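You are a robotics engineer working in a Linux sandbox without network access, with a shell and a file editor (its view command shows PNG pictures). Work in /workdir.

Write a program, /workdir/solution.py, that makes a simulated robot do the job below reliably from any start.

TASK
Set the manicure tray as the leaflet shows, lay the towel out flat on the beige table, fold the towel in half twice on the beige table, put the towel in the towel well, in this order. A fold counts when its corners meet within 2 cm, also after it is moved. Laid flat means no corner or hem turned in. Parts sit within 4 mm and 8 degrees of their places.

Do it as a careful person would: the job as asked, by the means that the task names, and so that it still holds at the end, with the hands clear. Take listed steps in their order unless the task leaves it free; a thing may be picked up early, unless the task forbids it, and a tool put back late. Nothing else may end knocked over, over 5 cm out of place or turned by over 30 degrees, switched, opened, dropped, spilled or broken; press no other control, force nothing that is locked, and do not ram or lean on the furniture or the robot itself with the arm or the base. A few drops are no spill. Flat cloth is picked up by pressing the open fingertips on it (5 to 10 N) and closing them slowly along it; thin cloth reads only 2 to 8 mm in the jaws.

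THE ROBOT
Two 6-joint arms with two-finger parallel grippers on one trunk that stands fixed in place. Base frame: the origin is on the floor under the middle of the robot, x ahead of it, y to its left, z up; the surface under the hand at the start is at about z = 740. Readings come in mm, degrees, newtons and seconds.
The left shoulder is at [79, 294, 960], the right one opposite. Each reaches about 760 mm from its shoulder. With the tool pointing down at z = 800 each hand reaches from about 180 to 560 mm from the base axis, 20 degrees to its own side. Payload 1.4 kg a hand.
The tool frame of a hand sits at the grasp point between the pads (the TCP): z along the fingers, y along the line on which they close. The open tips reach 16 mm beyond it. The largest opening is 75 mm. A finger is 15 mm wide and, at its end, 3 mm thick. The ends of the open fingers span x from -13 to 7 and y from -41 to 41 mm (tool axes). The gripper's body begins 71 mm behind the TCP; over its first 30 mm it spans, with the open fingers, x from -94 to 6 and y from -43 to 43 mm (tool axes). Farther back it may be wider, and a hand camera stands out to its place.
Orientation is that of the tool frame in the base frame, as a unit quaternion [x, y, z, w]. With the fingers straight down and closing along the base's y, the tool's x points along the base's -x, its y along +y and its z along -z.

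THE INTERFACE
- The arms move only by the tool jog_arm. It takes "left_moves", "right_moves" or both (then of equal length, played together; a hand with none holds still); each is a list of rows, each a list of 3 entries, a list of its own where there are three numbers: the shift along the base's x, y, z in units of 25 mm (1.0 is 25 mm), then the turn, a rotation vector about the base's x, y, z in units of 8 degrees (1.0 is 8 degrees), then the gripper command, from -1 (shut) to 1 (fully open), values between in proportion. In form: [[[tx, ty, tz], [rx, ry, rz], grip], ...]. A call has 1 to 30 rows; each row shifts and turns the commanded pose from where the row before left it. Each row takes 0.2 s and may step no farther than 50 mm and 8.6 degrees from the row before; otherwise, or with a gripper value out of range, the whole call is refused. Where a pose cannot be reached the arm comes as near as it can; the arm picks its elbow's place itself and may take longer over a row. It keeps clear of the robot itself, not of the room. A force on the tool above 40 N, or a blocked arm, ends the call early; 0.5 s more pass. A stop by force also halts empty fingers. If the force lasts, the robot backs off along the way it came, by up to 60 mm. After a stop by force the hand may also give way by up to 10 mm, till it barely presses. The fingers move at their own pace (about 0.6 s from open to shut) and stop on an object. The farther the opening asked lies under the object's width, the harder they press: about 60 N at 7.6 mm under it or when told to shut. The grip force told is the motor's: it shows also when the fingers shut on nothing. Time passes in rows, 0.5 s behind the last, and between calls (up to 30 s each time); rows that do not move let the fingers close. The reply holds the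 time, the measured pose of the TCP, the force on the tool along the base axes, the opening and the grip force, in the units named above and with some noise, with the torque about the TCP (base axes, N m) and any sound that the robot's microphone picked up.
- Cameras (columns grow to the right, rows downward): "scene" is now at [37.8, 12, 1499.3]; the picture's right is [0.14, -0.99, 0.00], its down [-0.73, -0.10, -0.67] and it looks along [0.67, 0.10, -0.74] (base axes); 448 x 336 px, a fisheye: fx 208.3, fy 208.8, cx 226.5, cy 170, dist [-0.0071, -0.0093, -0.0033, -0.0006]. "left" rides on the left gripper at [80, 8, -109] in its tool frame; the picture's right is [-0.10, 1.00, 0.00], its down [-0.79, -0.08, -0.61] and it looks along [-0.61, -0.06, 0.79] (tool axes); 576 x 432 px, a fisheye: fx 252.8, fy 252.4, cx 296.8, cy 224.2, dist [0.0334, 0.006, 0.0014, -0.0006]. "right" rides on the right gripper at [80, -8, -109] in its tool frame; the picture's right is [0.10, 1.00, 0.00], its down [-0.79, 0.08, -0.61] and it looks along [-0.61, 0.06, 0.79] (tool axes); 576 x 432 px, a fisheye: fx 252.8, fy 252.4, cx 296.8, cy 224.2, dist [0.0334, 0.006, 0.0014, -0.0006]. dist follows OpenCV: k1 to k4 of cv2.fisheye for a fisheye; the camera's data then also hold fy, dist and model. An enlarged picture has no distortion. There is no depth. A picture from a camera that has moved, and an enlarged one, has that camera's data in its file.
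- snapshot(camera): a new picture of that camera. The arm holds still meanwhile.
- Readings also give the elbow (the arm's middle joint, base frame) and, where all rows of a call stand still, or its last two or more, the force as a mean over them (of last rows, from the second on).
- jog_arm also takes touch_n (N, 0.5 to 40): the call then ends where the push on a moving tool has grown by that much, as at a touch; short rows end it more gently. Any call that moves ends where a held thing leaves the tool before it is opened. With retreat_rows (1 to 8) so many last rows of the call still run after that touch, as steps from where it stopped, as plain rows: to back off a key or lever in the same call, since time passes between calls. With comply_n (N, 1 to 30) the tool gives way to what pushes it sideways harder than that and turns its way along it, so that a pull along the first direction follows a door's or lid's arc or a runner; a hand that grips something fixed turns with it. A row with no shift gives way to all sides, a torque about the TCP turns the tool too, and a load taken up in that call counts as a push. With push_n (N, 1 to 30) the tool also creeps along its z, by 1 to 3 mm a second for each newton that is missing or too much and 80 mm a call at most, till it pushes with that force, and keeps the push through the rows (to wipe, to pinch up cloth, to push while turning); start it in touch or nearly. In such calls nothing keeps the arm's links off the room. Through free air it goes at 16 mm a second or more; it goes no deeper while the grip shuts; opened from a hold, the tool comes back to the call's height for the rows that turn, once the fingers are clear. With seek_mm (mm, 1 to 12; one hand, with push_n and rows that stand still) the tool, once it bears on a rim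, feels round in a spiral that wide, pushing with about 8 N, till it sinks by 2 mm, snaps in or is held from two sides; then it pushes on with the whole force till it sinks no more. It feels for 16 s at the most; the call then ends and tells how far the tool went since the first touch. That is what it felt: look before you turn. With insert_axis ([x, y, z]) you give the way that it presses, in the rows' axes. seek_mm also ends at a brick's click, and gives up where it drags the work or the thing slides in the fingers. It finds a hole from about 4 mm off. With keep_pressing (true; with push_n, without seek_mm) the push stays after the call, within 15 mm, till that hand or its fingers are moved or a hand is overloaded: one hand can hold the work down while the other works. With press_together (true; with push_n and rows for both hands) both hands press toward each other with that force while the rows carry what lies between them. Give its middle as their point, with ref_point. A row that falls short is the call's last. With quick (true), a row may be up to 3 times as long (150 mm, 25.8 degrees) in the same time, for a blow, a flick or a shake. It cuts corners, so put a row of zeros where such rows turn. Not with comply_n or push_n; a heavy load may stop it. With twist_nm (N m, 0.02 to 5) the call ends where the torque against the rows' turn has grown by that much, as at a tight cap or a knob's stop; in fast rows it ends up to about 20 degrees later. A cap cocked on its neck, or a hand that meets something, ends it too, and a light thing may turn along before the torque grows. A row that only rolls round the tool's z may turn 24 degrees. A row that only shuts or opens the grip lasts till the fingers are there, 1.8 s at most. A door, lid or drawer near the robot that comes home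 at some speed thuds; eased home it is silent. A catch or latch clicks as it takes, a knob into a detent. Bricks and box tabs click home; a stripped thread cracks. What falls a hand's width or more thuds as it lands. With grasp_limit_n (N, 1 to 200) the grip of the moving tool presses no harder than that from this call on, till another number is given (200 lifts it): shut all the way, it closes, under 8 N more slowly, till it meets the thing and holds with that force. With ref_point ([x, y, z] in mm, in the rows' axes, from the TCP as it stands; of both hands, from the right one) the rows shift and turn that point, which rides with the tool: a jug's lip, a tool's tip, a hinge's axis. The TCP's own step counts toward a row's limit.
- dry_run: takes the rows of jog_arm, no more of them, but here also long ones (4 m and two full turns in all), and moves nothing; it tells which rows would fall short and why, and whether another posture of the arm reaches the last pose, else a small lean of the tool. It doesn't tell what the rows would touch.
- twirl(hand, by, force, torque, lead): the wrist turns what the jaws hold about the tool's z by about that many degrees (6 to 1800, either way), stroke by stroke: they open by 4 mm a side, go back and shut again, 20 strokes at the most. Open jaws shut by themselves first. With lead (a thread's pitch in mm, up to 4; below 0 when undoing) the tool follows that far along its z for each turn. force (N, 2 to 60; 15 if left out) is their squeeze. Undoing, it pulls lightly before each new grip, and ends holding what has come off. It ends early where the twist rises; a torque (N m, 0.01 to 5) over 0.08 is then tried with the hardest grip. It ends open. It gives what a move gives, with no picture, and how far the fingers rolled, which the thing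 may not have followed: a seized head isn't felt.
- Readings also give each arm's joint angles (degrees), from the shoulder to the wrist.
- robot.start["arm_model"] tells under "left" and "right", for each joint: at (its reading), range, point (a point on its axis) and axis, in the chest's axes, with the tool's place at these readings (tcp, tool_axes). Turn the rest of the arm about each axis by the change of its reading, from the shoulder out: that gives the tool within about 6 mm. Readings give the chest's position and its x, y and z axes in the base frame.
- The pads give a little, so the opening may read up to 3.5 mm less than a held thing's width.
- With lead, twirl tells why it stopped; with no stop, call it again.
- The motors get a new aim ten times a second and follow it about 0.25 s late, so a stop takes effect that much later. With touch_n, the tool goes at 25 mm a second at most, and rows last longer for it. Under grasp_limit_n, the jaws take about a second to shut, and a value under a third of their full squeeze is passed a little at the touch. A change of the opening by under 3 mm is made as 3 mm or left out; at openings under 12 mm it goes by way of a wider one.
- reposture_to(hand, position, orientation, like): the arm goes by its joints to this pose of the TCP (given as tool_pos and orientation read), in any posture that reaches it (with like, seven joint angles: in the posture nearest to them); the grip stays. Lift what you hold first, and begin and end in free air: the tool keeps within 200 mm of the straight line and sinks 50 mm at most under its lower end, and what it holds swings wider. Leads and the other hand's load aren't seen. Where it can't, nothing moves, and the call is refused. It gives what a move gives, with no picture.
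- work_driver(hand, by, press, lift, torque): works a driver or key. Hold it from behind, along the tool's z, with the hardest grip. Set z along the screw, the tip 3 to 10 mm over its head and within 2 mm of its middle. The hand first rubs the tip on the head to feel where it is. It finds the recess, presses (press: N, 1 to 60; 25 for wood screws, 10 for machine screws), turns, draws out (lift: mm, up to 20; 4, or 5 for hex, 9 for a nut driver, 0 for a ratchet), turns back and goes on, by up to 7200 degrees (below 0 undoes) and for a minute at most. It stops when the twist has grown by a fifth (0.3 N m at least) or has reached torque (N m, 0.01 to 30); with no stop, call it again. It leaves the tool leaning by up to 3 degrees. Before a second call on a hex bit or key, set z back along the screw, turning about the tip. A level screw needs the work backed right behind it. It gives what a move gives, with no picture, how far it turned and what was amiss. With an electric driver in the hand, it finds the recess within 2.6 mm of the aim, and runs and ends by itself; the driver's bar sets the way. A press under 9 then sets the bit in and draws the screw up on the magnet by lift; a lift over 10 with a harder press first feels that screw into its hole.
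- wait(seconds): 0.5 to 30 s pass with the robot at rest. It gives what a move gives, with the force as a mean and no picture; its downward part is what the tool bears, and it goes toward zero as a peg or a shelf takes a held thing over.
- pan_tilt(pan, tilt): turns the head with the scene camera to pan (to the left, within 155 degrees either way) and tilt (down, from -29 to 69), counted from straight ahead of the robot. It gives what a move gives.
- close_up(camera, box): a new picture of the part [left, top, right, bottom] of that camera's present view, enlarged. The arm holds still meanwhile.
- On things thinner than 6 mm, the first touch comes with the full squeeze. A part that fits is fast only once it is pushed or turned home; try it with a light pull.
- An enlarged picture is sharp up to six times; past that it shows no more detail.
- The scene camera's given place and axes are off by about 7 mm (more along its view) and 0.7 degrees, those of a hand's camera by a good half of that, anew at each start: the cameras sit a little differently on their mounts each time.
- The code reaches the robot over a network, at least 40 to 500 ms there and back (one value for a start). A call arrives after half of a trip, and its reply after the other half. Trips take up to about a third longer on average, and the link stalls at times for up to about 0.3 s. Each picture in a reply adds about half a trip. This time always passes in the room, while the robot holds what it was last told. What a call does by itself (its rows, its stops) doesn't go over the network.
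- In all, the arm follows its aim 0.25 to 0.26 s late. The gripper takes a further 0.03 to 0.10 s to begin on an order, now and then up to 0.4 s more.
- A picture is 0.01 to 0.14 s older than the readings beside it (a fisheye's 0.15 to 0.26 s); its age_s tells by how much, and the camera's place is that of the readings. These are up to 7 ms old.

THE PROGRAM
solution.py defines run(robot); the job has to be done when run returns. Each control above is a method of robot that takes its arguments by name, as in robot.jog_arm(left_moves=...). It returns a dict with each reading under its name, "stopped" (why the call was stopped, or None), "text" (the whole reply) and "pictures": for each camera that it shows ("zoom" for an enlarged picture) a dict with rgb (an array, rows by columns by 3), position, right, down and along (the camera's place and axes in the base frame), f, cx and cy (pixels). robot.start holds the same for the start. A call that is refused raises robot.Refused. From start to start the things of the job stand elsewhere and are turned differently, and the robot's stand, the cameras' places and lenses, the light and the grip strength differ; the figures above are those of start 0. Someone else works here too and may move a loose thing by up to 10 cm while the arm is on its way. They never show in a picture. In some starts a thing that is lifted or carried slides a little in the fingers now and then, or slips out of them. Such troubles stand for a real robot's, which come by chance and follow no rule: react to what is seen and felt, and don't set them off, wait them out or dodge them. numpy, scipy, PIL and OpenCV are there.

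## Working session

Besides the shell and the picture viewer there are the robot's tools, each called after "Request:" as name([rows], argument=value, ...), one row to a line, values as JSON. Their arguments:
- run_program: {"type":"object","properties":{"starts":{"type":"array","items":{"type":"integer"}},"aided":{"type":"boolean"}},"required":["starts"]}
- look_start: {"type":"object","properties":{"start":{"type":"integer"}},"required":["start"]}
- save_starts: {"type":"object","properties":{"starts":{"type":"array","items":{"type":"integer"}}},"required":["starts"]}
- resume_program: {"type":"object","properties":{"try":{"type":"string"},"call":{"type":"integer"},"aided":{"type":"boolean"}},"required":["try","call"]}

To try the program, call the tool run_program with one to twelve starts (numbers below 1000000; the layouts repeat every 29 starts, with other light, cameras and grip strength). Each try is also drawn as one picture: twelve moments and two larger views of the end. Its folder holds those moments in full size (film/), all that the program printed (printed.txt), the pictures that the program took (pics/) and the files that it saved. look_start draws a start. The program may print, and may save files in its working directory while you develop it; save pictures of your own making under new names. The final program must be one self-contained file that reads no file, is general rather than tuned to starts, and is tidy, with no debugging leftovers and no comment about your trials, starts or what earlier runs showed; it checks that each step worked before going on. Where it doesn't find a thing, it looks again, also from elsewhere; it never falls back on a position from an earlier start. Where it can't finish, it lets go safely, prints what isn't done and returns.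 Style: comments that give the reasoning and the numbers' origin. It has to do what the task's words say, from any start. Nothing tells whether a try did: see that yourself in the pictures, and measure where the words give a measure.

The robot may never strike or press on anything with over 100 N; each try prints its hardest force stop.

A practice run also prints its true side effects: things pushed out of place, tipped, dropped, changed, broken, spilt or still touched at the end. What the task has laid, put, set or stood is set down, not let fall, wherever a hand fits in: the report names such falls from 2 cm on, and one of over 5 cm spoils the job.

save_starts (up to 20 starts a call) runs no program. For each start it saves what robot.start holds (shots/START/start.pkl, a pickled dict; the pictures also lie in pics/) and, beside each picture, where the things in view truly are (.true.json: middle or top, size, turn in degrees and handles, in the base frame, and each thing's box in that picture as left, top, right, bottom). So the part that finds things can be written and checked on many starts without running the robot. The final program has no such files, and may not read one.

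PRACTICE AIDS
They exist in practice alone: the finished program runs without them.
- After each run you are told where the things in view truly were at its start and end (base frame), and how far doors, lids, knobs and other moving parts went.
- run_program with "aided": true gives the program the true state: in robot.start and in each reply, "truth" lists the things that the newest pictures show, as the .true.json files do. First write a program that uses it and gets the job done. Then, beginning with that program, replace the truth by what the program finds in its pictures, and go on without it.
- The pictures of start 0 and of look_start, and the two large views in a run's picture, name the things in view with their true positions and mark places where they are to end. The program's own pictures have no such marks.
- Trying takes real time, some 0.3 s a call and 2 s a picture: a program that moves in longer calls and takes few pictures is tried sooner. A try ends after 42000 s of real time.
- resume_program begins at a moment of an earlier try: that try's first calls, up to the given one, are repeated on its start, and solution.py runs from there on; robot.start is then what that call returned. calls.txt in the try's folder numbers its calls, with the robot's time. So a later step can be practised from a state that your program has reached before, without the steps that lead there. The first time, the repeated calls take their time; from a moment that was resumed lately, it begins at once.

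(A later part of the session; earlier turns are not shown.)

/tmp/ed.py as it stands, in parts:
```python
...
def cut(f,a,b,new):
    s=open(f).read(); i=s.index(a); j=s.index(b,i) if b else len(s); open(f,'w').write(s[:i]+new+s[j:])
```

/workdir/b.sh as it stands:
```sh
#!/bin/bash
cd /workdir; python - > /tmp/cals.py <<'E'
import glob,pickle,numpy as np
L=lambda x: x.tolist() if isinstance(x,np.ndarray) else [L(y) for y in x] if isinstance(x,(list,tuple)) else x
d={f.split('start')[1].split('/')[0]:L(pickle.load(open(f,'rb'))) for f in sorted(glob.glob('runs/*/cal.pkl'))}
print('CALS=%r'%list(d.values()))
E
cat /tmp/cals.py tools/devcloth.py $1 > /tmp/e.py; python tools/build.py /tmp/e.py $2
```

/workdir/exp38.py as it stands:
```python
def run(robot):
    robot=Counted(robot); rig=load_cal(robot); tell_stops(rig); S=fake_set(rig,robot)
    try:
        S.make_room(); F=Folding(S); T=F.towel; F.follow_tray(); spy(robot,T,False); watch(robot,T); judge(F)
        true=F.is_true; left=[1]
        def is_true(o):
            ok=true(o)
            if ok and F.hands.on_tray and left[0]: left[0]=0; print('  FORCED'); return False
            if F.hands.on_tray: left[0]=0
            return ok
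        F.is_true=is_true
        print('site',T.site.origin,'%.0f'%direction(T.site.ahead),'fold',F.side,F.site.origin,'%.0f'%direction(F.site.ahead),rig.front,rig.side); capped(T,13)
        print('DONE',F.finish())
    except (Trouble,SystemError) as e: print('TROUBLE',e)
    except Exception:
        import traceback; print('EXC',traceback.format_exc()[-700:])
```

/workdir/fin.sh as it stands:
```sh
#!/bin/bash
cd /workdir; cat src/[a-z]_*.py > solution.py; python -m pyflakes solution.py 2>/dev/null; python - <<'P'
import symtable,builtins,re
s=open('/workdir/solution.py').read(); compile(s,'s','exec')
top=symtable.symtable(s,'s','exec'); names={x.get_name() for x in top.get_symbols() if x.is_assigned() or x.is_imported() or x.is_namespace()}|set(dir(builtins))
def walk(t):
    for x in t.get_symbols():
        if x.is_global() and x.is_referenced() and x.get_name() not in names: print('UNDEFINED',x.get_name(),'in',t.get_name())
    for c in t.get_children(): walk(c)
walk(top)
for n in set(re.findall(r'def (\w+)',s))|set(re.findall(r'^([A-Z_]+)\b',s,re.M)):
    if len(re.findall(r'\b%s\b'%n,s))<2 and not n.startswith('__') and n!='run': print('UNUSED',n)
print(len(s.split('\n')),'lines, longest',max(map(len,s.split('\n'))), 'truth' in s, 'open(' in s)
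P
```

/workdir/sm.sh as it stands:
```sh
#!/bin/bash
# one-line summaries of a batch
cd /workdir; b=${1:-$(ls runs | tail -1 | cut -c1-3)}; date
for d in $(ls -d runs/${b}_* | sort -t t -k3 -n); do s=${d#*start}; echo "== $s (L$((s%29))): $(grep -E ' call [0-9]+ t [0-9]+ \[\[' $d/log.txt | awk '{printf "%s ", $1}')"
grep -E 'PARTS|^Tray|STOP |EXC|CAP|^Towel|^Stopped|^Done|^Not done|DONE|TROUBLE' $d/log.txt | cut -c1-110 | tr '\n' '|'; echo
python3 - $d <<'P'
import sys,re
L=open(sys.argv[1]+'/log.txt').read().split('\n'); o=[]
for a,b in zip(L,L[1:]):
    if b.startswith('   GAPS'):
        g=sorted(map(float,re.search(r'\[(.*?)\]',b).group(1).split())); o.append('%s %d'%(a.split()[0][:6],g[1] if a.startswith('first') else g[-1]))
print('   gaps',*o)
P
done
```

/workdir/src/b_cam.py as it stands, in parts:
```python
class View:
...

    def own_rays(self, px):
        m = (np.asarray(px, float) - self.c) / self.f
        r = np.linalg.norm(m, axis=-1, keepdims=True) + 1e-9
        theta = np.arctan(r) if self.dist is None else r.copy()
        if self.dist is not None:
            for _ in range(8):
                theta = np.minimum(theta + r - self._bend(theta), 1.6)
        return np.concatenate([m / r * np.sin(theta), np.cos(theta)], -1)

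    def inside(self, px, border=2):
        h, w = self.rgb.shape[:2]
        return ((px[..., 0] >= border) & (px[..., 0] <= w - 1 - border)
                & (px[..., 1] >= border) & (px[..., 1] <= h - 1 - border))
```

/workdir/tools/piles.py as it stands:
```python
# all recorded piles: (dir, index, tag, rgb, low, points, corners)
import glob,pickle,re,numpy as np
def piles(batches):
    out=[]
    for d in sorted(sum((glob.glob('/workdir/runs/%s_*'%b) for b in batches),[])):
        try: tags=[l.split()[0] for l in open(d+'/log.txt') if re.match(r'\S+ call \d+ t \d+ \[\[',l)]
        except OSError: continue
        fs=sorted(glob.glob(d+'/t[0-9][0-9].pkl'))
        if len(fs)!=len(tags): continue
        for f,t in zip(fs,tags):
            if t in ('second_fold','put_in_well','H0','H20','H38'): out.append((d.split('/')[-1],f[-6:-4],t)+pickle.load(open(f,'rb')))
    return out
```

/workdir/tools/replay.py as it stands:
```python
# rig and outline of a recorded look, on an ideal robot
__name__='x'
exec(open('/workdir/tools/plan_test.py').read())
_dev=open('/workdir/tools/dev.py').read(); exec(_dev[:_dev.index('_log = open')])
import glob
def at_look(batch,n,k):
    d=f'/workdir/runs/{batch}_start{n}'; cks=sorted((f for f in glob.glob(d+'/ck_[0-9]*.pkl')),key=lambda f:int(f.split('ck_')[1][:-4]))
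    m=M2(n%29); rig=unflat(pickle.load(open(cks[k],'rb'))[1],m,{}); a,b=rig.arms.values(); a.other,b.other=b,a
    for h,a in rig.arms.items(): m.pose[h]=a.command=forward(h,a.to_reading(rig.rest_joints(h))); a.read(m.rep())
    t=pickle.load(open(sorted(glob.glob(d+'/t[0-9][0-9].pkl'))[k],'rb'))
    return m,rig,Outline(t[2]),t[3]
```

```bash
cd /workdir && python - <<'E'
import sys; sys.path.insert(0,'/tmp')
from ed import *
cut('src/b_cam.py','    def own_rays','    def inside','')
E
./fin.sh && cp solution.py /tmp/final_077.py && ./b.sh exp38.py && wc -l solution.py
```

```text
3120 lines, longest 157 False False
3373 solution.py
```

Request:
run_program(starts=[23,25,10,13,9,2,5,18,27,1], aided=true)

```text
start 23: the program ran to its end; ended at 590 s after 274 calls; force stops 2, the hardest at 50 N; side effects: none; picture: runs/078_start23/film.png
truly, at the start (base frame, mm): manicure tray middle [447.0, -110.0, 752.0], turned 94.0 degrees; hand lotion bottle middle [472.0, -544.0, 789.0], turned 45.0 degrees; cleanser bottle middle [474.0, -248.0, 767.0], turned 3.0 degrees; shine block middle [595.0, -433.0, 782.0], turned 70.0 degrees; salon file middle [523.0, -316.0, 805.0], turned -90.0 degrees; soaking cup middle [398.0, -305.0, 769.0], turned -140.0 degrees; cuticle cream jar middle [321.0, -356.0, 770.0], turned -57.0 degrees; dappen pot middle [405.0, -472.0, 758.0], turned -9.0 degrees; cuticle pusher middle [375.0, -395.0, 806.0], turned -90.0 degrees; towel middle [467.0, 146.0, 762.0], its own corners [[543.0, 227.0, 744.0], [473.0, 155.0, 743.0], [320.0, 69.0, 748.0], [493.0, 229.0, 750.0]], 30% lying open; beige table top [627.0, -490.0, 740.0], turned -90.0 degrees; towel well top [509.0, -106.0, 746.0], turned 94.0 degrees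; manicure board middle [410.0, -355.0, 754.0], turned -90.0 degrees
truly, at the end (base frame, mm): manicure tray middle [447.0, -110.0, 752.0], turned 94.0 degrees; hand lotion bottle middle [472.0, -544.0, 789.0], turned 45.0 degrees; cleanser bottle middle [474.0, -248.0, 767.0], turned 3.0 degrees; shine block middle [595.0, -433.0, 782.0], turned 70.0 degrees; salon file middle [523.0, -316.0, 805.0], turned -90.0 degrees; soaking cup middle [398.0, -305.0, 769.0], turned -140.0 degrees; cuticle cream jar middle [321.0, -356.0, 770.0], turned -57.0 degrees; dappen pot middle [405.0, -472.0, 758.0], turned -9.0 degrees; cuticle pusher middle [375.0, -395.0, 806.0], turned -90.0 degrees; towel middle [511.0, -99.0, 760.0], its own corners [[586.0, -166.0, 762.0], [583.0, -166.0, 753.0], [574.0, -167.0, 749.0], [573.0, -176.0, 773.0]], 26% lying open; beige table top [627.0, -490.0, 740.0], turned -90.0 degrees; towel well top [509.0, -106.0, 746.0], turned 94.0 degrees

start 25: the program ran to its end; ended at 1017 s after 408 calls; force stops 0; side effects: none; picture: runs/078_start25/film.png
truly, at the start (base frame, mm): manicure tray middle [508.0, -10.0, 752.0], turned -1.0 degrees; hand lotion bottle middle [351.0, -535.0, 789.0], turned 96.0 degrees; cleanser bottle middle [530.0, -276.0, 790.0], turned 29.0 degrees; shine block middle [528.0, -445.0, 752.0], turned 0.0 degrees; salon file middle [573.0, -265.0, 805.0], turned -90.0 degrees; soaking cup middle [312.0, -436.0, 761.0], turned -35.0 degrees; cuticle cream jar middle [379.0, -240.0, 770.0], turned 88.0 degrees; dappen pot middle [612.0, -430.0, 758.0], turned -22.0 degrees; cuticle pusher middle [425.0, -345.0, 806.0], turned -90.0 degrees; towel middle [517.0, 248.0, 763.0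], its own corners [[613.0, 309.0, 744.0], [527.0, 258.0, 743.0], [357.0, 207.0, 747.0], [568.0, 321.0, 763.0]], 29% lying open; beige table top [678.0, -440.0, 740.0], turned -90.0 degrees; towel well top [507.0, -72.0, 746.0], turned -1.0 degrees; manicure board middle [460.0, -305.0, 754.0], turned -90.0 degrees
truly, at the end (base frame, mm): manicure tray middle [507.0, -35.0, 752.0], turned -2.0 degrees; hand lotion bottle middle [351.0, -535.0, 789.0], turned 96.0 degrees; cleanser bottle middle [530.0, -276.0, 790.0], turned 29.0 degrees; shine block middle [528.0, -445.0, 752.0], turned 0.0 degrees; salon file middle [573.0, -265.0, 805.0], turned -90.0 degrees; soaking cup middle [312.0, -436.0, 761.0], turned -35.0 degrees; cuticle cream jar middle [379.0, -240.0, 770.0], turned 88.0 degrees; dappen pot middle [612.0, -430.0, 758.0], turned -22.0 degrees; cuticle pusher middle [425.0, -345.0, 806.0], turned -90.0 degrees; towel middle [458.0, 282.0, 743.0], its own corners [[302.0, 421.0, 745.0], [283.0, 168.0, 746.0], [611.0, 138.0, 743.0], [638.0, 396.0, 743.0]], 100% lying open; beige table top [678.0, -440.0, 740.0], turned -90.0 degrees; towel well top [504.0, -97.0, 746.0], turned -2.0 degrees

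start 10: the program ran to its end; ended at 408 s after 194 calls; force stops 0; side effects: none; picture: runs/078_start10/film.png
truly, at the start (base frame, mm): manicure tray middle [421.0, -88.0, 752.0], turned -79.0 degrees; hand lotion bottle middle [588.0, -526.0, 789.0], turned -62.0 degrees; cleanser bottle middle [578.0, -263.0, 755.0], turned -74.0 degrees; shine block middle [342.0, -317.0, 790.0], turned -7.0 degrees; salon file middle [496.0, -290.0, 805.0], turned -83.0 degrees; soaking cup middle [285.0, -442.0, 766.0], turned 34.0 degrees; cuticle cream jar middle [556.0, -364.0, 767.0], turned -107.0 degrees; dappen pot middle [487.0, -487.0, 758.0], turned 48.0 degrees; cuticle pusher middle [358.0, -386.0, 806.0], turned -83.0 degrees; towel middle [487.0, 195.0, 761.0], its own corners [[583.0, 252.0, 746.0], [495.0, 203.0, 742.0], [325.0, 166.0, 751.0], [539.0, 282.0, 748.0]], 32% lying open; beige table top [627.0, -490.0, 740.0], turned -90.0 degrees; towel well top [360.0, -100.0, 746.0], turned -79.0 degrees; manicure board middle [388.0, -342.0, 754.0], turned -83.0 degrees
truly, at the end (base frame, mm): manicure tray middle [424.0, -120.0, 752.0], turned -73.0 degrees; hand lotion bottle middle [588.0, -526.0, 789.0], turned -62.0 degrees; cleanser bottle middle [578.0, -263.0, 755.0], turned -74.0 degrees; shine block middle [342.0, -317.0, 790.0], turned -7.0 degrees; salon file middle [496.0, -290.0, 805.0], turned -83.0 degrees; soaking cup middle [285.0, -442.0, 766.0], turned 34.0 degrees; cuticle cream jar middle [556.0, -364.0, 767.0], turned -107.0 degrees; dappen pot middle [487.0, -487.0, 758.0], turned 48.0 degrees; cuticle pusher middle [358.0, -386.0, 806.0], turned -83.0 degrees; towel middle [374.0, -132.0, 758.0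], its own corners [[324.0, -217.0, 754.0], [319.0, -219.0, 763.0], [332.0, -216.0, 768.0], [342.0, -227.0, 749.0]], 28% lying open; beige table top [627.0, -490.0, 740.0], turned -90.0 degrees; towel well top [364.0, -138.0, 746.0], turned -73.0 degrees

start 13: the program ran to its end; ended at 963 s after 425 calls; force stops 0; side effects: none; picture: runs/078_start13/film.png
truly, at the start (base frame, mm): manicure tray middle [429.0, -88.0, 752.0], turned 179.0 degrees; hand lotion bottle middle [619.0, -229.0, 789.0], turned 171.0 degrees; cleanser bottle middle [653.0, -424.0, 782.0], turned 52.0 degrees; shine block middle [709.0, -484.0, 782.0], turned 43.0 degrees; salon file middle [573.0, -315.0, 805.0], turned -90.0 degrees; soaking cup middle [492.0, -391.0, 769.0], turned -89.0 degrees; cuticle cream jar middle [293.0, -311.0, 766.0], turned -96.0 degrees; dappen pot middle [472.0, -488.0, 758.0], turned -34.0 degrees; cuticle pusher middle [425.0, -395.0, 806.0], turned -90.0 degrees; towel middle [480.0, 211.0, 762.0], its own corners [[578.0, 265.0, 745.0], [489.0, 219.0, 743.0], [322.0, 187.0, 769.0], [538.0, 294.0, 750.0]], 31% lying open; beige table top [677.0, -490.0, 740.0], turned -90.0 degrees; towel well top [430.0, -26.0, 746.0], turned 179.0 degrees; manicure board middle [460.0, -355.0, 754.0], turned -90.0 degrees
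truly, at the end (base frame, mm): manicure tray middle [476.0, -82.0, 752.0], turned -177.0 degrees; hand lotion bottle middle [619.0, -229.0, 789.0], turned 171.0 degrees; cleanser bottle middle [653.0, -424.0, 782.0], turned 52.0 degrees; shine block middle [709.0, -484.0, 782.0], turned 43.0 degrees; salon file middle [573.0, -315.0, 805.0], turned -90.0 degrees; soaking cup middle [492.0, -391.0, 769.0], turned -89.0 degrees; cuticle cream jar middle [293.0, -311.0, 766.0], turned -96.0 degrees; dappen pot middle [472.0, -488.0, 758.0], turned -34.0 degrees; cuticle pusher middle [425.0, -395.0, 806.0], turned -90.0 degrees; towel middle [387.0, 314.0, 752.0], its own corners [[301.0, 359.0, 743.0], [304.0, 364.0, 767.0], [301.0, 368.0, 759.0], [305.0, 370.0, 745.0]], 28% lying open; beige table top [677.0, -490.0, 740.0], turned -90.0 degrees; towel well top [473.0, -20.0, 746.0], turned -177.0 degrees

start 9: the program ran to its end; ended at 981 s after 420 calls; force stops 0; side effects: none; picture: runs/078_start9/film.png
truly, at the start (base frame, mm): manicure tray middle [417.0, -14.0, 752.0], turned -173.0 degrees; hand lotion bottle middle [395.0, -294.0, 797.0], turned 99.0 degrees; cleanser bottle middle [347.0, -363.0, 790.0], turned -162.0 degrees; shine block middle [520.0, -284.0, 790.0], turned 177.0 degrees; salon file middle [595.0, -286.0, 805.0], turned -90.0 degrees; soaking cup middle [456.0, -415.0, 765.0], turned 100.0 degrees; cuticle cream jar middle [285.0, -341.0, 762.0], turned 178.0 degrees; dappen pot middle [636.0, -136.0, 758.0], turned -130.0 degrees; cuticle pusher middle [447.0, -365.0, 806.0], turned -90.0 degrees; towel middle [457.0, 222.0, 764.0], its own corners [[539.0, 299.0, 744.0], [466.0, 230.0, 743.0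], [315.0, 148.0, 749.0], [477.0, 308.0, 747.0]], 26% lying open; beige table top [677.0, -440.0, 740.0], turned -90.0 degrees; towel well top [409.0, 47.0, 746.0], turned -173.0 degrees; manicure board middle [482.0, -325.0, 754.0], turned -90.0 degrees
truly, at the end (base frame, mm): manicure tray middle [425.0, -43.0, 752.0], turned -175.0 degrees; hand lotion bottle middle [395.0, -294.0, 797.0], turned 99.0 degrees; cleanser bottle middle [347.0, -363.0, 790.0], turned -162.0 degrees; shine block middle [520.0, -284.0, 790.0], turned 177.0 degrees; salon file middle [595.0, -286.0, 805.0], turned -90.0 degrees; soaking cup middle [456.0, -415.0, 765.0], turned 100.0 degrees; cuticle cream jar middle [285.0, -341.0, 762.0], turned 178.0 degrees; dappen pot middle [636.0, -136.0, 758.0], turned -130.0 degrees; cuticle pusher middle [447.0, -365.0, 806.0], turned -90.0 degrees; towel middle [387.0, 304.0, 746.0], its own corners [[320.0, 163.0, 743.0], [298.0, 419.0, 744.0], [301.0, 433.0, 751.0], [315.0, 182.0, 750.0]], 53% lying open; beige table top [677.0, -440.0, 740.0], turned -90.0 degrees; towel well top [420.0, 18.0, 746.0], turned -175.0 degrees

start 2: the program ran to its end; ended at 1057 s after 418 calls; force stops 0; side effects: none; picture: runs/078_start2/film.png
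truly, at the start (base frame, mm): manicure tray middle [395.0, -58.0, 752.0], turned -5.0 degrees; hand lotion bottle middle [490.0, -350.0, 797.0], turned 58.0 degrees; cleanser bottle middle [382.0, -529.0, 782.0], turned 90.0 degrees; shine block middle [285.0, -410.0, 790.0], turned -176.0 degrees; salon file middle [466.0, -303.0, 805.0], turned -89.0 degrees; soaking cup middle [197.0, -516.0, 761.0], turned 81.0 degrees; cuticle cream jar middle [536.0, -460.0, 762.0], turned -140.0 degrees; dappen pot middle [444.0, -489.0, 758.0], turned -60.0 degrees; cuticle pusher middle [319.0, -385.0, 806.0], turned -89.0 degrees; towel middle [360.0, 171.0, 764.0], its own corners [[473.0, 206.0, 745.0], [372.0, 177.0, 743.0], [197.0, 188.0, 755.0], [425.0, 215.0, 757.0]], 28% lying open; beige table top [577.0, -490.0, 740.0], turned -90.0 degrees; towel well top [390.0, -120.0, 746.0], turned -5.0 degrees; manicure board middle [354.0, -344.0, 754.0], turned -89.0 degrees
truly, at the end (base frame, mm): manicure tray middle [392.0, -87.0, 752.0], turned -5.0 degrees; hand lotion bottle middle [490.0, -350.0, 797.0], turned 58.0 degrees; cleanser bottle middle [382.0, -529.0, 782.0], turned 90.0 degrees; shine block middle [285.0, -410.0, 790.0], turned -176.0 degrees; salon file middle [466.0, -303.0, 805.0], turned -89.0 degrees; soaking cup middle [197.0, -516.0, 761.0], turned 81.0 degrees; cuticle cream jar middle [536.0, -460.0, 762.0], turned -140.0 degrees; dappen pot middle [444.0, -489.0, 758.0], turned -60.0 degrees; cuticle pusher middle [319.0, -385.0, 806.0], turned -89.0 degrees; towel middle [478.0, 231.0, 744.0], its own corners [[597.0, 91.0, 743.0], [652.0, 335.0, 743.0], [320.0, 366.0, 743.0], [319.0, 111.0, 743.0]], 93% lying open; towel well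 top [387.0, -149.0, 746.0], turned -5.0 degrees

start 5: the program ran to its end; ended at 512 s after 257 calls; force stops 0; side effects: none; picture: runs/078_start5/film.png
truly, at the start (base frame, mm): manicure tray middle [424.0, -66.0, 752.0], turned 158.0 degrees; hand lotion bottle middle [599.0, -324.0, 789.0], turned -165.0 degrees; cleanser bottle middle [351.0, -320.0, 790.0], turned 54.0 degrees; shine block middle [454.0, -308.0, 790.0], turned 57.0 degrees; salon file middle [505.0, -312.0, 805.0], turned -90.0 degrees; soaking cup middle [295.0, -590.0, 761.0], turned 169.0 degrees; cuticle cream jar middle [403.0, -465.0, 760.0], turned 0.0 degrees; dappen pot middle [583.0, -477.0, 758.0], turned -157.0 degrees; cuticle pusher middle [357.0, -392.0, 806.0], turned -90.0 degrees; towel middle [467.0, 153.0, 764.0], its own corners [[565.0, 207.0, 745.0], [471.0, 163.0, 743.0], [314.0, 137.0, 744.0], [520.0, 223.0, 757.0]], 25% lying open; beige table top [627.0, -490.0, 740.0], turned -90.0 degrees; towel well top [447.0, -9.0, 746.0], turned 158.0 degrees; manicure board middle [392.0, -352.0, 754.0], turned -90.0 degrees
truly, at the end (base frame, mm): manicure tray middle [423.0, -83.0, 752.0], turned 156.0 degrees; hand lotion bottle middle [599.0, -324.0, 789.0], turned -165.0 degrees; cleanser bottle middle [351.0, -320.0, 790.0], turned 54.0 degrees; shine block middle [454.0, -308.0, 790.0], turned 57.0 degrees; salon file middle [505.0, -312.0, 805.0], turned -90.0 degrees; soaking cup middle [295.0, -590.0, 761.0], turned 169.0 degrees; cuticle cream jar middle [403.0, -465.0, 760.0], turned 0.0 degrees; dappen pot middle [583.0, -477.0, 758.0], turned -157.0 degrees; cuticle pusher middle [357.0, -392.0, 806.0], turned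 -90.0 degrees; towel middle [440.0, -29.0, 761.0], its own corners [[540.0, -10.0, 765.0], [529.0, 9.0, 756.0], [529.0, -13.0, 755.0], [532.0, -3.0, 772.0]], 26% lying open; beige table top [627.0, -490.0, 740.0], turned -90.0 degrees; towel well top [448.0, -26.0, 746.0], turned 156.0 degrees

start 18: the program ran to its end; ended at 1028 s after 427 calls; force stops 0; side effects: none; picture: runs/078_start18/film.png
truly, at the start (base frame, mm): manicure tray middle [425.0, -77.0, 752.0], turned -103.0 degrees; hand lotion bottle middle [530.0, -460.0, 789.0], turned -111.0 degrees; cleanser bottle middle [460.0, -417.0, 790.0], turned 121.0 degrees; shine block middle [532.0, -572.0, 782.0], turned 28.0 degrees; salon file middle [523.0, -315.0, 805.0], turned -90.0 degrees; soaking cup middle [311.0, -520.0, 761.0], turned 170.0 degrees; cuticle cream jar middle [288.0, -353.0, 770.0], turned 35.0 degrees; dappen pot middle [369.0, -349.0, 766.0], turned 149.0 degrees; cuticle pusher middle [375.0, -395.0, 806.0], turned -90.0 degrees; towel middle [462.0, 127.0, 763.0], its own corners [[563.0, 184.0, 745.0], [471.0, 140.0, 743.0], [302.0, 109.0, 747.0], [510.0, 202.0, 755.0]], 26% lying open; beige table top [627.0, -490.0, 740.0], turned -90.0 degrees; towel well top [364.0, -63.0, 746.0], turned -103.0 degrees; manicure board middle [410.0, -355.0, 754.0], turned -90.0 degrees
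truly, at the end (base frame, mm): manicure tray middle [430.0, -109.0, 752.0], turned -99.0 degrees; hand lotion bottle middle [530.0, -460.0, 789.0], turned -111.0 degrees; cleanser bottle middle [460.0, -417.0, 790.0], turned 121.0 degrees; shine block middle [532.0, -572.0, 782.0], turned 28.0 degrees; salon file middle [523.0, -315.0, 805.0], turned -90.0 degrees; soaking cup middle [311.0, -520.0, 761.0], turned 170.0 degrees; cuticle cream jar middle [288.0, -353.0, 770.0], turned 35.0 degrees; dappen pot middle [369.0, -349.0, 766.0], turned 149.0 degrees; cuticle pusher middle [375.0, -395.0, 806.0], turned -90.0 degrees; towel middle [368.0, 226.0, 746.0], its own corners [[294.0, 92.0, 743.0], [286.0, 346.0, 743.0], [288.0, 357.0, 750.0], [287.0, 107.0, 749.0]], 52% lying open; beige table top [627.0, -490.0, 740.0], turned -90.0 degrees; towel well top [368.0, -99.0, 746.0], turned -99.0 degrees

start 27: the program ran to its end; ended at 727 s after 363 calls; force stops 0; side effects: none; picture: runs/078_start27/film.png
truly, at the start (base frame, mm): manicure tray middle [474.0, 87.0, 752.0], turned 167.0 degrees; hand lotion bottle middle [510.0, -317.0, 789.0], turned -122.0 degrees; cleanser bottle middle [662.0, -239.0, 773.0], turned 134.0 degrees; shine block middle [542.0, -227.0, 790.0], turned -79.0 degrees; salon file middle [573.0, -165.0, 805.0], turned -90.0 degrees; soaking cup middle [495.0, -163.0, 769.0], turned 79.0 degrees; cuticle cream jar middle [469.0, -470.0, 762.0], turned -138.0 degrees; dappen pot middle [322.0, -364.0, 758.0], turned -81.0 degrees; cuticle pusher middle [425.0, -245.0, 806.0], turned -90.0 degrees; towel middle [535.0, 285.0, 766.0], its own corners [[618.0, 357.0, 744.0], [541.0, 293.0, 743.0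], [395.0, 209.0, 754.0], [563.0, 351.0, 743.0]], 26% lying open; beige table top [677.0, -340.0, 740.0], turned -90.0 degrees; towel well top [488.0, 148.0, 746.0], turned 167.0 degrees; manicure board middle [460.0, -205.0, 754.0], turned -90.0 degrees
truly, at the end (base frame, mm): manicure tray middle [468.0, 60.0, 752.0], turned 167.0 degrees; hand lotion bottle middle [510.0, -317.0, 789.0], turned -122.0 degrees; cleanser bottle middle [662.0, -239.0, 773.0], turned 134.0 degrees; shine block middle [542.0, -227.0, 790.0], turned -79.0 degrees; salon file middle [573.0, -165.0, 805.0], turned -90.0 degrees; soaking cup middle [495.0, -163.0, 769.0], turned 79.0 degrees; cuticle cream jar middle [469.0, -470.0, 762.0], turned -138.0 degrees; dappen pot middle [322.0, -364.0, 758.0], turned -81.0 degrees; cuticle pusher middle [425.0, -245.0, 806.0], turned -90.0 degrees; towel middle [486.0, 347.0, 754.0], its own corners [[470.0, 497.0, 767.0], [505.0, 495.0, 743.0], [465.0, 214.0, 790.0], [381.0, 257.0, 743.0]], 38% lying open; beige table top [677.0, -340.0, 740.0], turned -90.0 degrees; towel well top [482.0, 120.0, 746.0], turned 167.0 degrees

start 1: the program ran to its end; ended at 839 s after 371 calls; force stops 0; side effects: none; picture: runs/078_start1/film.png
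truly, at the start (base frame, mm): manicure tray middle [385.0, -49.0, 752.0], turned -91.0 degrees; hand lotion bottle middle [468.0, -427.0, 758.0], turned 4.0 degrees; cleanser bottle middle [348.0, -471.0, 782.0], turned -127.0 degrees; shine block middle [304.0, -408.0, 782.0], turned -79.0 degrees; salon file middle [524.0, -246.0, 805.0], turned -88.0 degrees; soaking cup middle [529.0, -316.0, 769.0], turned 127.0 degrees; cuticle cream jar middle [515.0, -491.0, 762.0], turned 22.0 degrees; dappen pot middle [458.0, -296.0, 766.0], turned -3.0 degrees; cuticle pusher middle [379.0, -332.0, 806.0], turned -88.0 degrees; towel middle [475.0, 195.0, 764.0], its own corners [[572.0, 256.0, 744.0], [485.0, 208.0, 743.0], [319.0, 156.0, 749.0], [517.0, 267.0, 763.0]], 25% lying open; beige table top [627.0, -440.0, 740.0], turned -90.0 degrees; towel well top [324.0, -47.0, 746.0], turned -91.0 degrees; manicure board middle [413.0, -290.0, 754.0], turned -88.0 degrees
truly, at the end (base frame, mm): manicure tray middle [385.0, -49.0, 752.0], turned -91.0 degrees; hand lotion bottle middle [468.0, -427.0, 758.0], turned 4.0 degrees; cleanser bottle middle [348.0, -471.0, 782.0], turned -127.0 degrees; shine block middle [304.0, -408.0, 782.0], turned -79.0 degrees; salon file middle [524.0, -246.0, 805.0], turned -88.0 degrees; soaking cup middle [529.0, -316.0, 769.0], turned 127.0 degrees; cuticle cream jar middle [515.0, -491.0, 762.0], turned 22.0 degrees; dappen pot middle [458.0, -296.0, 766.0], turned -3.0 degrees; cuticle pusher middle [379.0, -332.0, 806.0], turned -88.0 degrees; towel middle [478.0, 218.0, 744.0], its own corners [[568.0, 347.0, 765.0], [556.0, 97.0, 750.0], [335.0, 80.0, 744.0], [311.0, 336.0, 743.0]], 85% lying open; beige table top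 [627.0, -440.0, 740.0], turned -90.0 degrees; towel well top [324.0, -47.0, 746.0], turned -91.0 degrees
```

```bash
cd /workdir && ./sm.sh; for s in 23 10 5; do echo "#### $s"; grep -vE '^ *(site)' runs/078_start$s/log.txt | cut -c1-230 | tail -16; done
```

```text
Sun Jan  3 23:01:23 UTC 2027
== 1 (L1): None turn_over lay_flat first_fold second_fold put_in_well draw_corner lay_across draw_corner lay_across draw_corner lay_across turn_over 
TROUBLE cap|
   gaps first_ 14 second 11 put_in 16
== 2 (L2): None turn_over lay_flat first_fold second_fold put_in_well draw_corner lay_across lay_across lay_across draw_corner lay_across turn_over 
  STOP the arm stopped: stopped in row 5 (left hand): the arm was blocked; the commanded pose is now the measu|Towel: the arm stopped: stopped in row 5 (left hand): the arm was blocked; the commanded pose is now the measu|TROUBLE cap|
   gaps first_ 12 second 16 put_in 19
== 5 (L5): None turn_over lay_flat first_fold lay_flat first_fold second_fold put_in_well 
DONE False|
   gaps first_ 5 first_ 25 second 23 put_in 22
== 9 (L9): None turn_over lay_flat first_fold lay_flat first_fold second_fold draw_corner draw_corner lay_across shift lay_flat first_fold 
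TROUBLE cap|
   gaps first_ 9 first_ 21 second 19 first_ 20
== 10 (L10): None turn_over lay_flat first_fold second_fold put_in_well 
DONE False|
   gaps first_ 10 second 15 put_in 24
== 13 (L13): None turn_over lay_flat first_fold second_fold put_in_well draw_corner lay_across lay_across turn_over lay_flat first_fold second_fold 
TROUBLE cap|
   gaps first_ 19 second 14 put_in 18 first_ 15 second 12
== 18 (L18): None turn_over lay_flat first_fold second_fold put_in_well draw_corner lay_across draw_corner lay_across lay_across turn_over first_fold 
  STOP the arm stopped: stopped in row 14 (left hand): the held thing left the tool; the commanded pose is now|Towel: the arm stopped: stopped in row 14 (left hand): the held thing left the tool; the commanded pose is now|TROUBLE cap|
   gaps first_ 12 second 14 put_in 22 first_ 17
== 23 (L23): None turn_over lay_flat first_fold lay_flat first_fold second_fold put_in_well put_in_well put_in_well 
  STOP the arm stopped: stopped in row 19 (left hand): the force on the tool passed its limit at 50 N (the rea|Towel: the arm stopped: stopped in row 19 (left hand): the force on the tool passed its limit at 50 N (the rea|  STOP the arm stopped: stopped in row 16 (left hand): the force on the tool passed its limit at 41 N (the rea|Towel: the arm stopped: stopped in row 16 (left hand): the force on the tool passed its limit at 41 N (the rea|DONE False|
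   gaps first_ 22 first_ 18 second 11 put_in 12 put_in 14 put_in 16
== 25 (L25): None turn_over lay_flat first_fold second_fold draw_corner lay_across draw_out draw_corner draw_corner lay_across turn_over lay_flat 
TROUBLE cap|
   gaps first_ 11 second 33
== 27 (L27): None shift lay_flat smooth first_fold second_fold put_in_well draw_corner draw_corner draw_corner draw_corner lay_across turn_over 
TROUBLE cap|
   gaps first_ 16 second 19 put_in 20
#### 23
put_in_well call 236 t 515 [[298, 28, 754], [300, 27, 746], [297, 39, 743], [296, 38, 764]] open 0.28 top 777.0 sides [ 8 12 21 14] area 243 rect [183. 144.]
   GAPS [ 2. 11. 10. 12. 12.  1.] [[1, -11], [3, -12], [0, 0], [-1, -1]] [754 746 743 764]
  judge fold 2 14.3 aim 7.4 True
  STOP the arm stopped: stopped in row 16 (left hand): the force on the tool passed its limit at 41 N (the readings are from after the stop); the commanded p [('left', [-27.0, 24.0, 62.0, -120.0, -34.0, -57.0], {}), ('right', [-0.
Towel: the arm stopped: stopped in row 16 (left hand): the force on the tool passed its limit at 41 N (the readings are from after the stop); the commanded pose is now the measured one
  let ['l miss [-1, -1, 1] slant 1 yaw 0'] [[317, 96]] [[289, 27, 762], [290, 28, 745], [286, 39, 743], [288, 37, 772]]
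put_in_well call 253 t 541 [[287, 22, 754], [288, 22, 746], [284, 34, 743], [282, 35, 764]] open 0.28 top 777.0 sides [ 8 13 21 17] area 243 rect [183. 143.]
   GAPS [ 1. 12. 14. 13. 14.  2.] [[2, -12], [3, -12], [0, 0], [-2, 1]] [754 746 743 764]
  judge fold 2 14.0 aim 7.4 True
 pinch left [340.5  93.4] L 4.7 op 73.0 cost 46 yaw -88 tilt 44 -> 12.1
  let ['l miss [1, 14, -5] slant 13 yaw -11'] [[504, -131]] [[573, -149, 807], [559, -165, 778], [548, -165, 764], [565, -119, 820]]
put_in_well call 274 t 587 [[577, -173, 762], [574, -173, 753], [565, -174, 749], [564, -183, 773]] open 0.26 top 783.0 sides [ 9  9 25 19] area 242 rect [153. 174.]
   GAPS [ 3. 12. 16.  9. 14.  9.] [[12, 1], [9, 1], [0, 0], [-1, -9]] [762 753 749 773]
  judge fold 2 17.9 aim 7.4 True
  FORCED
DONE False
#### 10
  let ['r miss [1, -1, -4] slant 10 yaw -0', 'l miss [-2, -1, -3] slant 10 yaw 0'] [[365, 108], [358, 337]] [[358, 351, 775], [364, 96, 773], [329, 86, 743], [324, 342, 744]]
first_fold call 155 t 326 [[328, 349, 753], [329, 96, 749], [328, 86, 743], [324, 342, 743]] open 0.52 top 758.0 sides [253  11 256  13] area 454 rect [174. 274.]
   GAPS [253. 263.   9.  10. 246. 256.] [[10, 263], [1, 10], [0, 0], [5, 256]] [753 749 743 743]
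  judge fold 1 -1.1 aim 11.0 True
 pinch left [393.4 129.9] L 2 op 58.0 cost 2 yaw 2 tilt 10 -> 8.5
  let ['l miss [0, -1, 2] slant 0 yaw -0'] [[389, 296]] [[327, 341, 753], [329, 305, 813], [337, 265, 786], [322, 334, 743]]
second_fold call 173 t 361 [[324, 340, 749], [324, 343, 759], [324, 328, 764], [322, 334, 743]] open 0.28 top 775.0 sides [10 15 21  8] area 245 rect [185. 144.]
   GAPS [ 3. 12.  6. 15.  9.  6.] [[2, 6], [2, 9], [2, -6], [0, 0]] [749 759 764 743]
  judge fold 2 16.4 aim 11.0 True
 pinch left [377.  281.5] L 4.7 op 73.0 cost 32 yaw -89 tilt 20 -> 11.3
  let ['l miss [-3, 10, 0] slant 8 yaw -3'] [[365, -150]] [[323, -192, 781], [298, -171, 805], [304, -159, 815], [335, -192, 777]]
put_in_well call 194 t 407 [[318, -206, 754], [313, -209, 763], [326, -205, 768], [336, -216, 749]] open 0.28 top 786.0 sides [10 14 24 21] area 239 rect [144. 176.]
   GAPS [ 5.  8. 21. 13. 24. 15.] [[-16, 13], [-21, 12], [-8, 13], [0, 0]] [754 763 768 749]
  judge fold 2 13.8 aim 11.0 True
  FORCED
DONE False
#### 5
  let ['r miss [8, -2, 2] slant 2 yaw -0', 'l miss [0, -3, -3] slant 0 yaw -1'] [[411, 99], [482, 315]] [[482, 324, 772], [404, 89, 776], [366, 117, 743], [466, 355, 744]]
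first_fold call 215 t 429 [[447, 337, 746], [374, 100, 767], [366, 116, 743], [465, 354, 744]] open 0.53 top 773.0 sides [248  29 257  24] area 444 rect [175. 271.]
   GAPS [248. 235.  25.  18. 270. 258.] [[-2, 235], [13, -12], [0, 0], [8, 258]] [746 767 743 744]
  judge fold 1 -1.3 aim 15.3 True
 pinch left [511.6 289. ] L 2 op 58.0 cost 0 yaw -23 tilt 0 -> 7.8
  let ['l miss [-1, -2, 2] slant 1 yaw 0'] [[450, 138]] [[368, 149, 792], [371, 104, 751], [366, 122, 743], [418, 188, 782]]
second_fold call 235 t 466 [[362, 125, 759], [370, 103, 751], [366, 121, 743], [372, 120, 765]] open 0.28 top 780.0 sides [24 20 22 12] area 236 rect [179. 143.]
   GAPS [23.  6. 11. 18. 17.  6.] [[-5, 2], [10, -15], [0, 0], [6, 1]] [759 751 743 765]
  judge fold 2 18.4 aim 15.3 True
 pinch left [443.1 157.3] L 4.7 op 73.0 cost 16 yaw 69 tilt 30 -> 15.0
  let ['l miss [-10, 5, 0] slant 3 yaw 2'] [[456, -37]] [[494, -17, 793], [504, 3, 782], [497, -25, 776], [476, 14, 828]]
put_in_well call 257 t 511 [[529, -13, 765], [518, 5, 756], [518, -16, 755], [521, -6, 772]] open 0.26 top 787.0 sides [23 22 19 12] area 238 rect [188. 138.]
   GAPS [22. 11. 11. 22. 12. 10.] [[9, 7], [-8, 20], [0, 0], [-1, 10]] [765 756 755 772]
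  judge fold 2 15.9 aim 15.3 True
  FORCED
DONE False
```

```bash
cd /workdir && cat tools/gaps.py; echo ----; cat tools/pilefeat.py; echo ----; cat lib36.py; ls runs | cut -c1-3 | uniq -c | tail -12
```

```text
# layer offsets: fold 1 (along, outward=toward stay side) of the stay and moved top corners; fold 2 and well relative to the bottom stay corner
import sys,re,glob,numpy as np
np.set_printoptions(precision=0,suppress=True)
for d in sorted(sum((glob.glob('/workdir/runs/%s_*'%b) for b in sys.argv[1:]),[]),key=lambda d:(d.split('/')[-1][:3],int(d.split('start')[1].split('_')[0]))):
    L=open(d+'/log.txt').read().split('\n'); side=None; out=[]; roles=None
    for l in L:
        if l.startswith('site'): side=int(re.search(r'fold (-?1)',l).group(1))
        m=re.match(r'(first_fold|second_fold|put_in_well) call \d+ t \d+ (\[\[.*?\]\]).*rect \[ *(\d+)\. +(\d+)\.\]',l)
        if not m or side is None: continue
        c=np.array(eval(m.group(2)),float); rect=m.group(3)+'x'+m.group(4)
        if m.group(1)=='first_fold':
            o=np.argsort(c[:,1]); R,Lf=o[:2],o[2:]
            pair=lambda k: (k[0],k[1]) if c[k[0],2]<c[k[1],2] or (c[k[0],2]==c[k[1],2] and None) else (k[1],k[0])
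            bl,tl=pair(Lf); br=[k for k in R if (k-bl)%2][0]; tr=[k for k in R if k!=br][0]
            left=c[bl,:2]-c[br,:2]; left/=np.linalg.norm(left); ah=np.array([left[1],-left[0]]); A=np.c_[ah,-side*left]
            roles=(br,tr,tl,bl) if side>0 else (bl,tl,tr,br)
            bs,ts,tm,bm=roles; out.append('F1 %s Ts%s Tm%s'%(rect,((c[ts]-c[bs])[:2]@A).round().astype(int).tolist(),((c[tm]-c[bm])[:2]@A).round().astype(int).tolist())); last=c
        elif roles:
            bs,ts,tm,bm=roles
            if m.group(1)=='put_in_well':
                # turn with the packet: from the corners to the middle
                mid=None
                for l2 in L:
                    pass
                import pickle
                t=pickle.load(open(sorted(glob.glob(d+'/t[0-9][0-9].pkl'))[-1],'rb')); import cv2
                mid,sz,turn=cv2.minAreaRect(t[2].astype(np.float32)); u=np.array([np.cos(np.radians(turn)),np.sin(np.radians(turn))]); v=np.array([-u[1],u[0]])
                if sz[0]<sz[1]: u,v=v,u
                r=np.array(mid)-c[:,:2].mean(0); A=np.c_[u*np.sign(r@u),-v*np.sign(r@v)]
            rel=((c-c[bs])[:,:2]@A).round().astype(int); g=max(np.linalg.norm(a[:2]-b[:2]) for a in c for b in c)
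            out.append('%s %s Ts%s Tm%s Bm%s z%d =%d'%('F2' if m.group(1)[0]=='s' else 'W',rect,rel[ts].tolist(),rel[tm].tolist(),rel[bm].tolist(),c[bm,2]-c[bs,2],g))
    print(d.split('start')[1],'%+d'%(side or 0),' | '.join(out).replace(', ',','))
----
exec(open('/workdir/tools/replay.py').read()); exec(open('/workdir/tools/piles.py').read())
def frame(o,c):
    mid,sz,turn=cv2.minAreaRect(o.points.astype(np.float32)); u=rz(turn)[:2,0]; v=left_of(u)
    if sz[0]<sz[1]: u,v=v,u
    r=np.array(mid)-c[:,:2].mean(0); return np.array(mid),u*np.sign(r@u),-v*np.sign(r@v),max(sz),min(sz)
def towel_of(rgb,low):
    T=object.__new__(Towel); T.plan=object.__new__(Plan); T.plan.rgb,T.plan.low,T.plan.mm=rgb,low,0.7; return T
if len(sys.argv)>1:
  rows=[]
  for d,k,t,rgb,low,pts,c in piles(sys.argv[1:]):
    o=Outline(pts); m,a,w,L,W=frame(o,c); T=towel_of(rgb,low); corner=m-L/2*a+W/2*w
    try: s=T.set_back(o,corner,a,w),T.set_back(o,corner,-w,-a)-1
    except Exception: s=(99,99)
    order=np.argsort(c[:,2]); rel=(c[order,:2]-corner)@np.c_[-w,a]; rel-=rel.min(0)
    rows.append((spatial.distance.pdist(c[:,:2]).max(),'%s %s %-6s side %4.0f end %4.0f L %.0f W %.0f fill %.3f | side %s end %s'%(d,k,t[:6],*s,L,W,o.area/L/W,rel[:,0].round().astype(int),rel[:,1].round().astype(int)),t))
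  for g,r,t in sorted(rows):
    if (t=='second_fold')==bool(os.environ.get('F2')): print('%3.0f'%g,r)
----
import copy
@contextlib.contextmanager
def low_tray(rig):
    s=rig.room.solids['tray']; h=s.half[2]; s.half[2]=8
    try: yield
    finally: s.half[2]=h
def press_run(a,p,widths,force,limit=200,first=None):
    P,R=p.pose(widths[0]); way=a.commands(a.solve(line([a.pose(),(P,R)],4.0))); push=a.pressing([0,0,-force])
    run=a.commands(a.solve([p.pose(mm) for mm in widths[1:]]),a.inverse(P,R))
    drive({a:(way+[way[-1]+push*k for k in (.5,1,1)]+[q+push for q in run],[a.grip]*(3+len(way))+[grip_for(mm) for mm in widths[1:]])},grasp_limit_n=limit)
def move(T,S,pic,f0,goal,dirs,f1,pin=True,drop=0,off=30.,limit=200,force=4.,press=8.,side=0.):
    _,_,_,m,A,(L,W)=S; H=T.hands; a=T.left; rig=T.rig; u=A[0]; hand=np.sign(A[1]@left_of(u))
    s=off-37.5*pin; xy=m+s*u+side*A[1]; RAISE[0]=f0+(0 if pin else 11)
    try:
        with low_tray(rig):
            ends=[(goal,-d) for d in dirs]
            ways=sorted([p for e in ends for p in H.pinches(a,xy,-u,75.,4.7*pin,10,e,(),14.1*pin)[:3]],key=lambda p:p.cost)
    finally: RAISE[0]=0.
    if not ways: raise Trouble('no pinch')
    p=ways[0]; rig.room.travel(a,a.inverse(*p.hover()),75.); H.held[a]=p
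    P,R=p.pose(75.); a.through([(P+22*UP,R)],step=12.); a.settle(P+22*UP,R,mm=1.5,tries=2)
    press_run(a,p,list(np.arange(75,4,-4.0))+[0.]*3,press,limit); w=a.opening; pic('pinched %.1f'%w)
    hang=110
    H.carry({a:[at(xy-8*u,TABLE_Z+f0+50),at(xy-55*u,TABLE_Z+f0+hang+15),at(xy-55*u,960)]},14,{a:-u},2); pic('lifted',900)
    for lead in sorted(dirs,key=lambda d: abs(wrap(p.closing(-d)-90-a.heading(goal)))):
        g=goal+s*lead+side*hand*left_of(lead); z=TABLE_Z+f1
        way=[at(g-143*lead,960),at(g-143*lead,z+hang+40),at(g-115*lead,z+hang+5),at(g-55*lead,z+70),at(g-(0 if drop else 6)*lead,z+(drop or 32))]
        try: H.carry({a:way},12,{a:-lead},2,exact=True); break
        except NoWay: continue
    else:
        H.carry({a:[at(xy-100*u,TABLE_Z+f0+hang),at(xy,TABLE_Z+f0+36)]},12,{a:-u},2); H.let_go({a:u*pin},75.); raise Trouble('no way in')
    w2=a.opening; pic('down')
    if drop: H.let_go({a:lead*pin},75.)
    else:
        q=copy.copy(p); q.xy=g; q.R=p.turned(-lead); q.inward=q.R@p.R.T@p.inward; q.up=p.up-f0+f1
        press_run(a,q,list(np.arange(a.opening,75,4.))+[75.]*3,force); H.held.pop(a); P,R=a.pose(); a.through([(P+15*UP,R),(P+60*UP,R)],step=10.)
    return 'w %.1f %.1f pitch %d cost %.0f'%(w,w2,p.pitch,p.cost)
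def shuttle(robot,F,variants,pics=False):
    T=F.towel; o=T.look(); S=state(robot,T,o); spot=S[3]; ahead=S[4][0]; print('START',S[1].round().astype(int).tolist(),'%.0f'%S[2],S[5].round())
    for name,f,k in variants:
        F.follow_tray(); inside=np.linalg.norm(S[3]-F.well)<70; lw=left_of(F.to_holes)
        where=(TRAY_FLOOR,spot,[ahead,-ahead],0.) if inside else (0.,F.well,[lw,-lw],TRAY_FLOOR)
        def pic(tag,z=790):
            if pics:
                T.rig.overview(); c=corners(robot,T.rig)[S[0]]; print('   ',tag,np.linalg.norm(c-c[0],axis=1)[1:].round())
        try: note=f(T,S,pic,*where,**k)
        except Trouble as e:
            note='TROUBLE %s'%str(e)[:80]; T.put_down()
        T.last=name; o=T.look(TABLE_Z+where[3]+3); N=state(robot,T,o,S[0])
        print('VAR',name,'out' if inside else 'in','delta',(N[1]-S[1]).round().astype(int).tolist(),'gap %.0f -> %.0f'%(S[2],N[2]),N[5].round(),'top',robot.truth['towel']['top_z'],'miss',((N[3]-where[1])@N[4].T).round(),note,'t %d'%robot.t); S=N
        if S[2]>45: break
      1 066
      1 067
     12 068
     12 069
     12 070
     12 071
      1 072
      1 073
      1 074
     12 075
     12 076
     10 078
```

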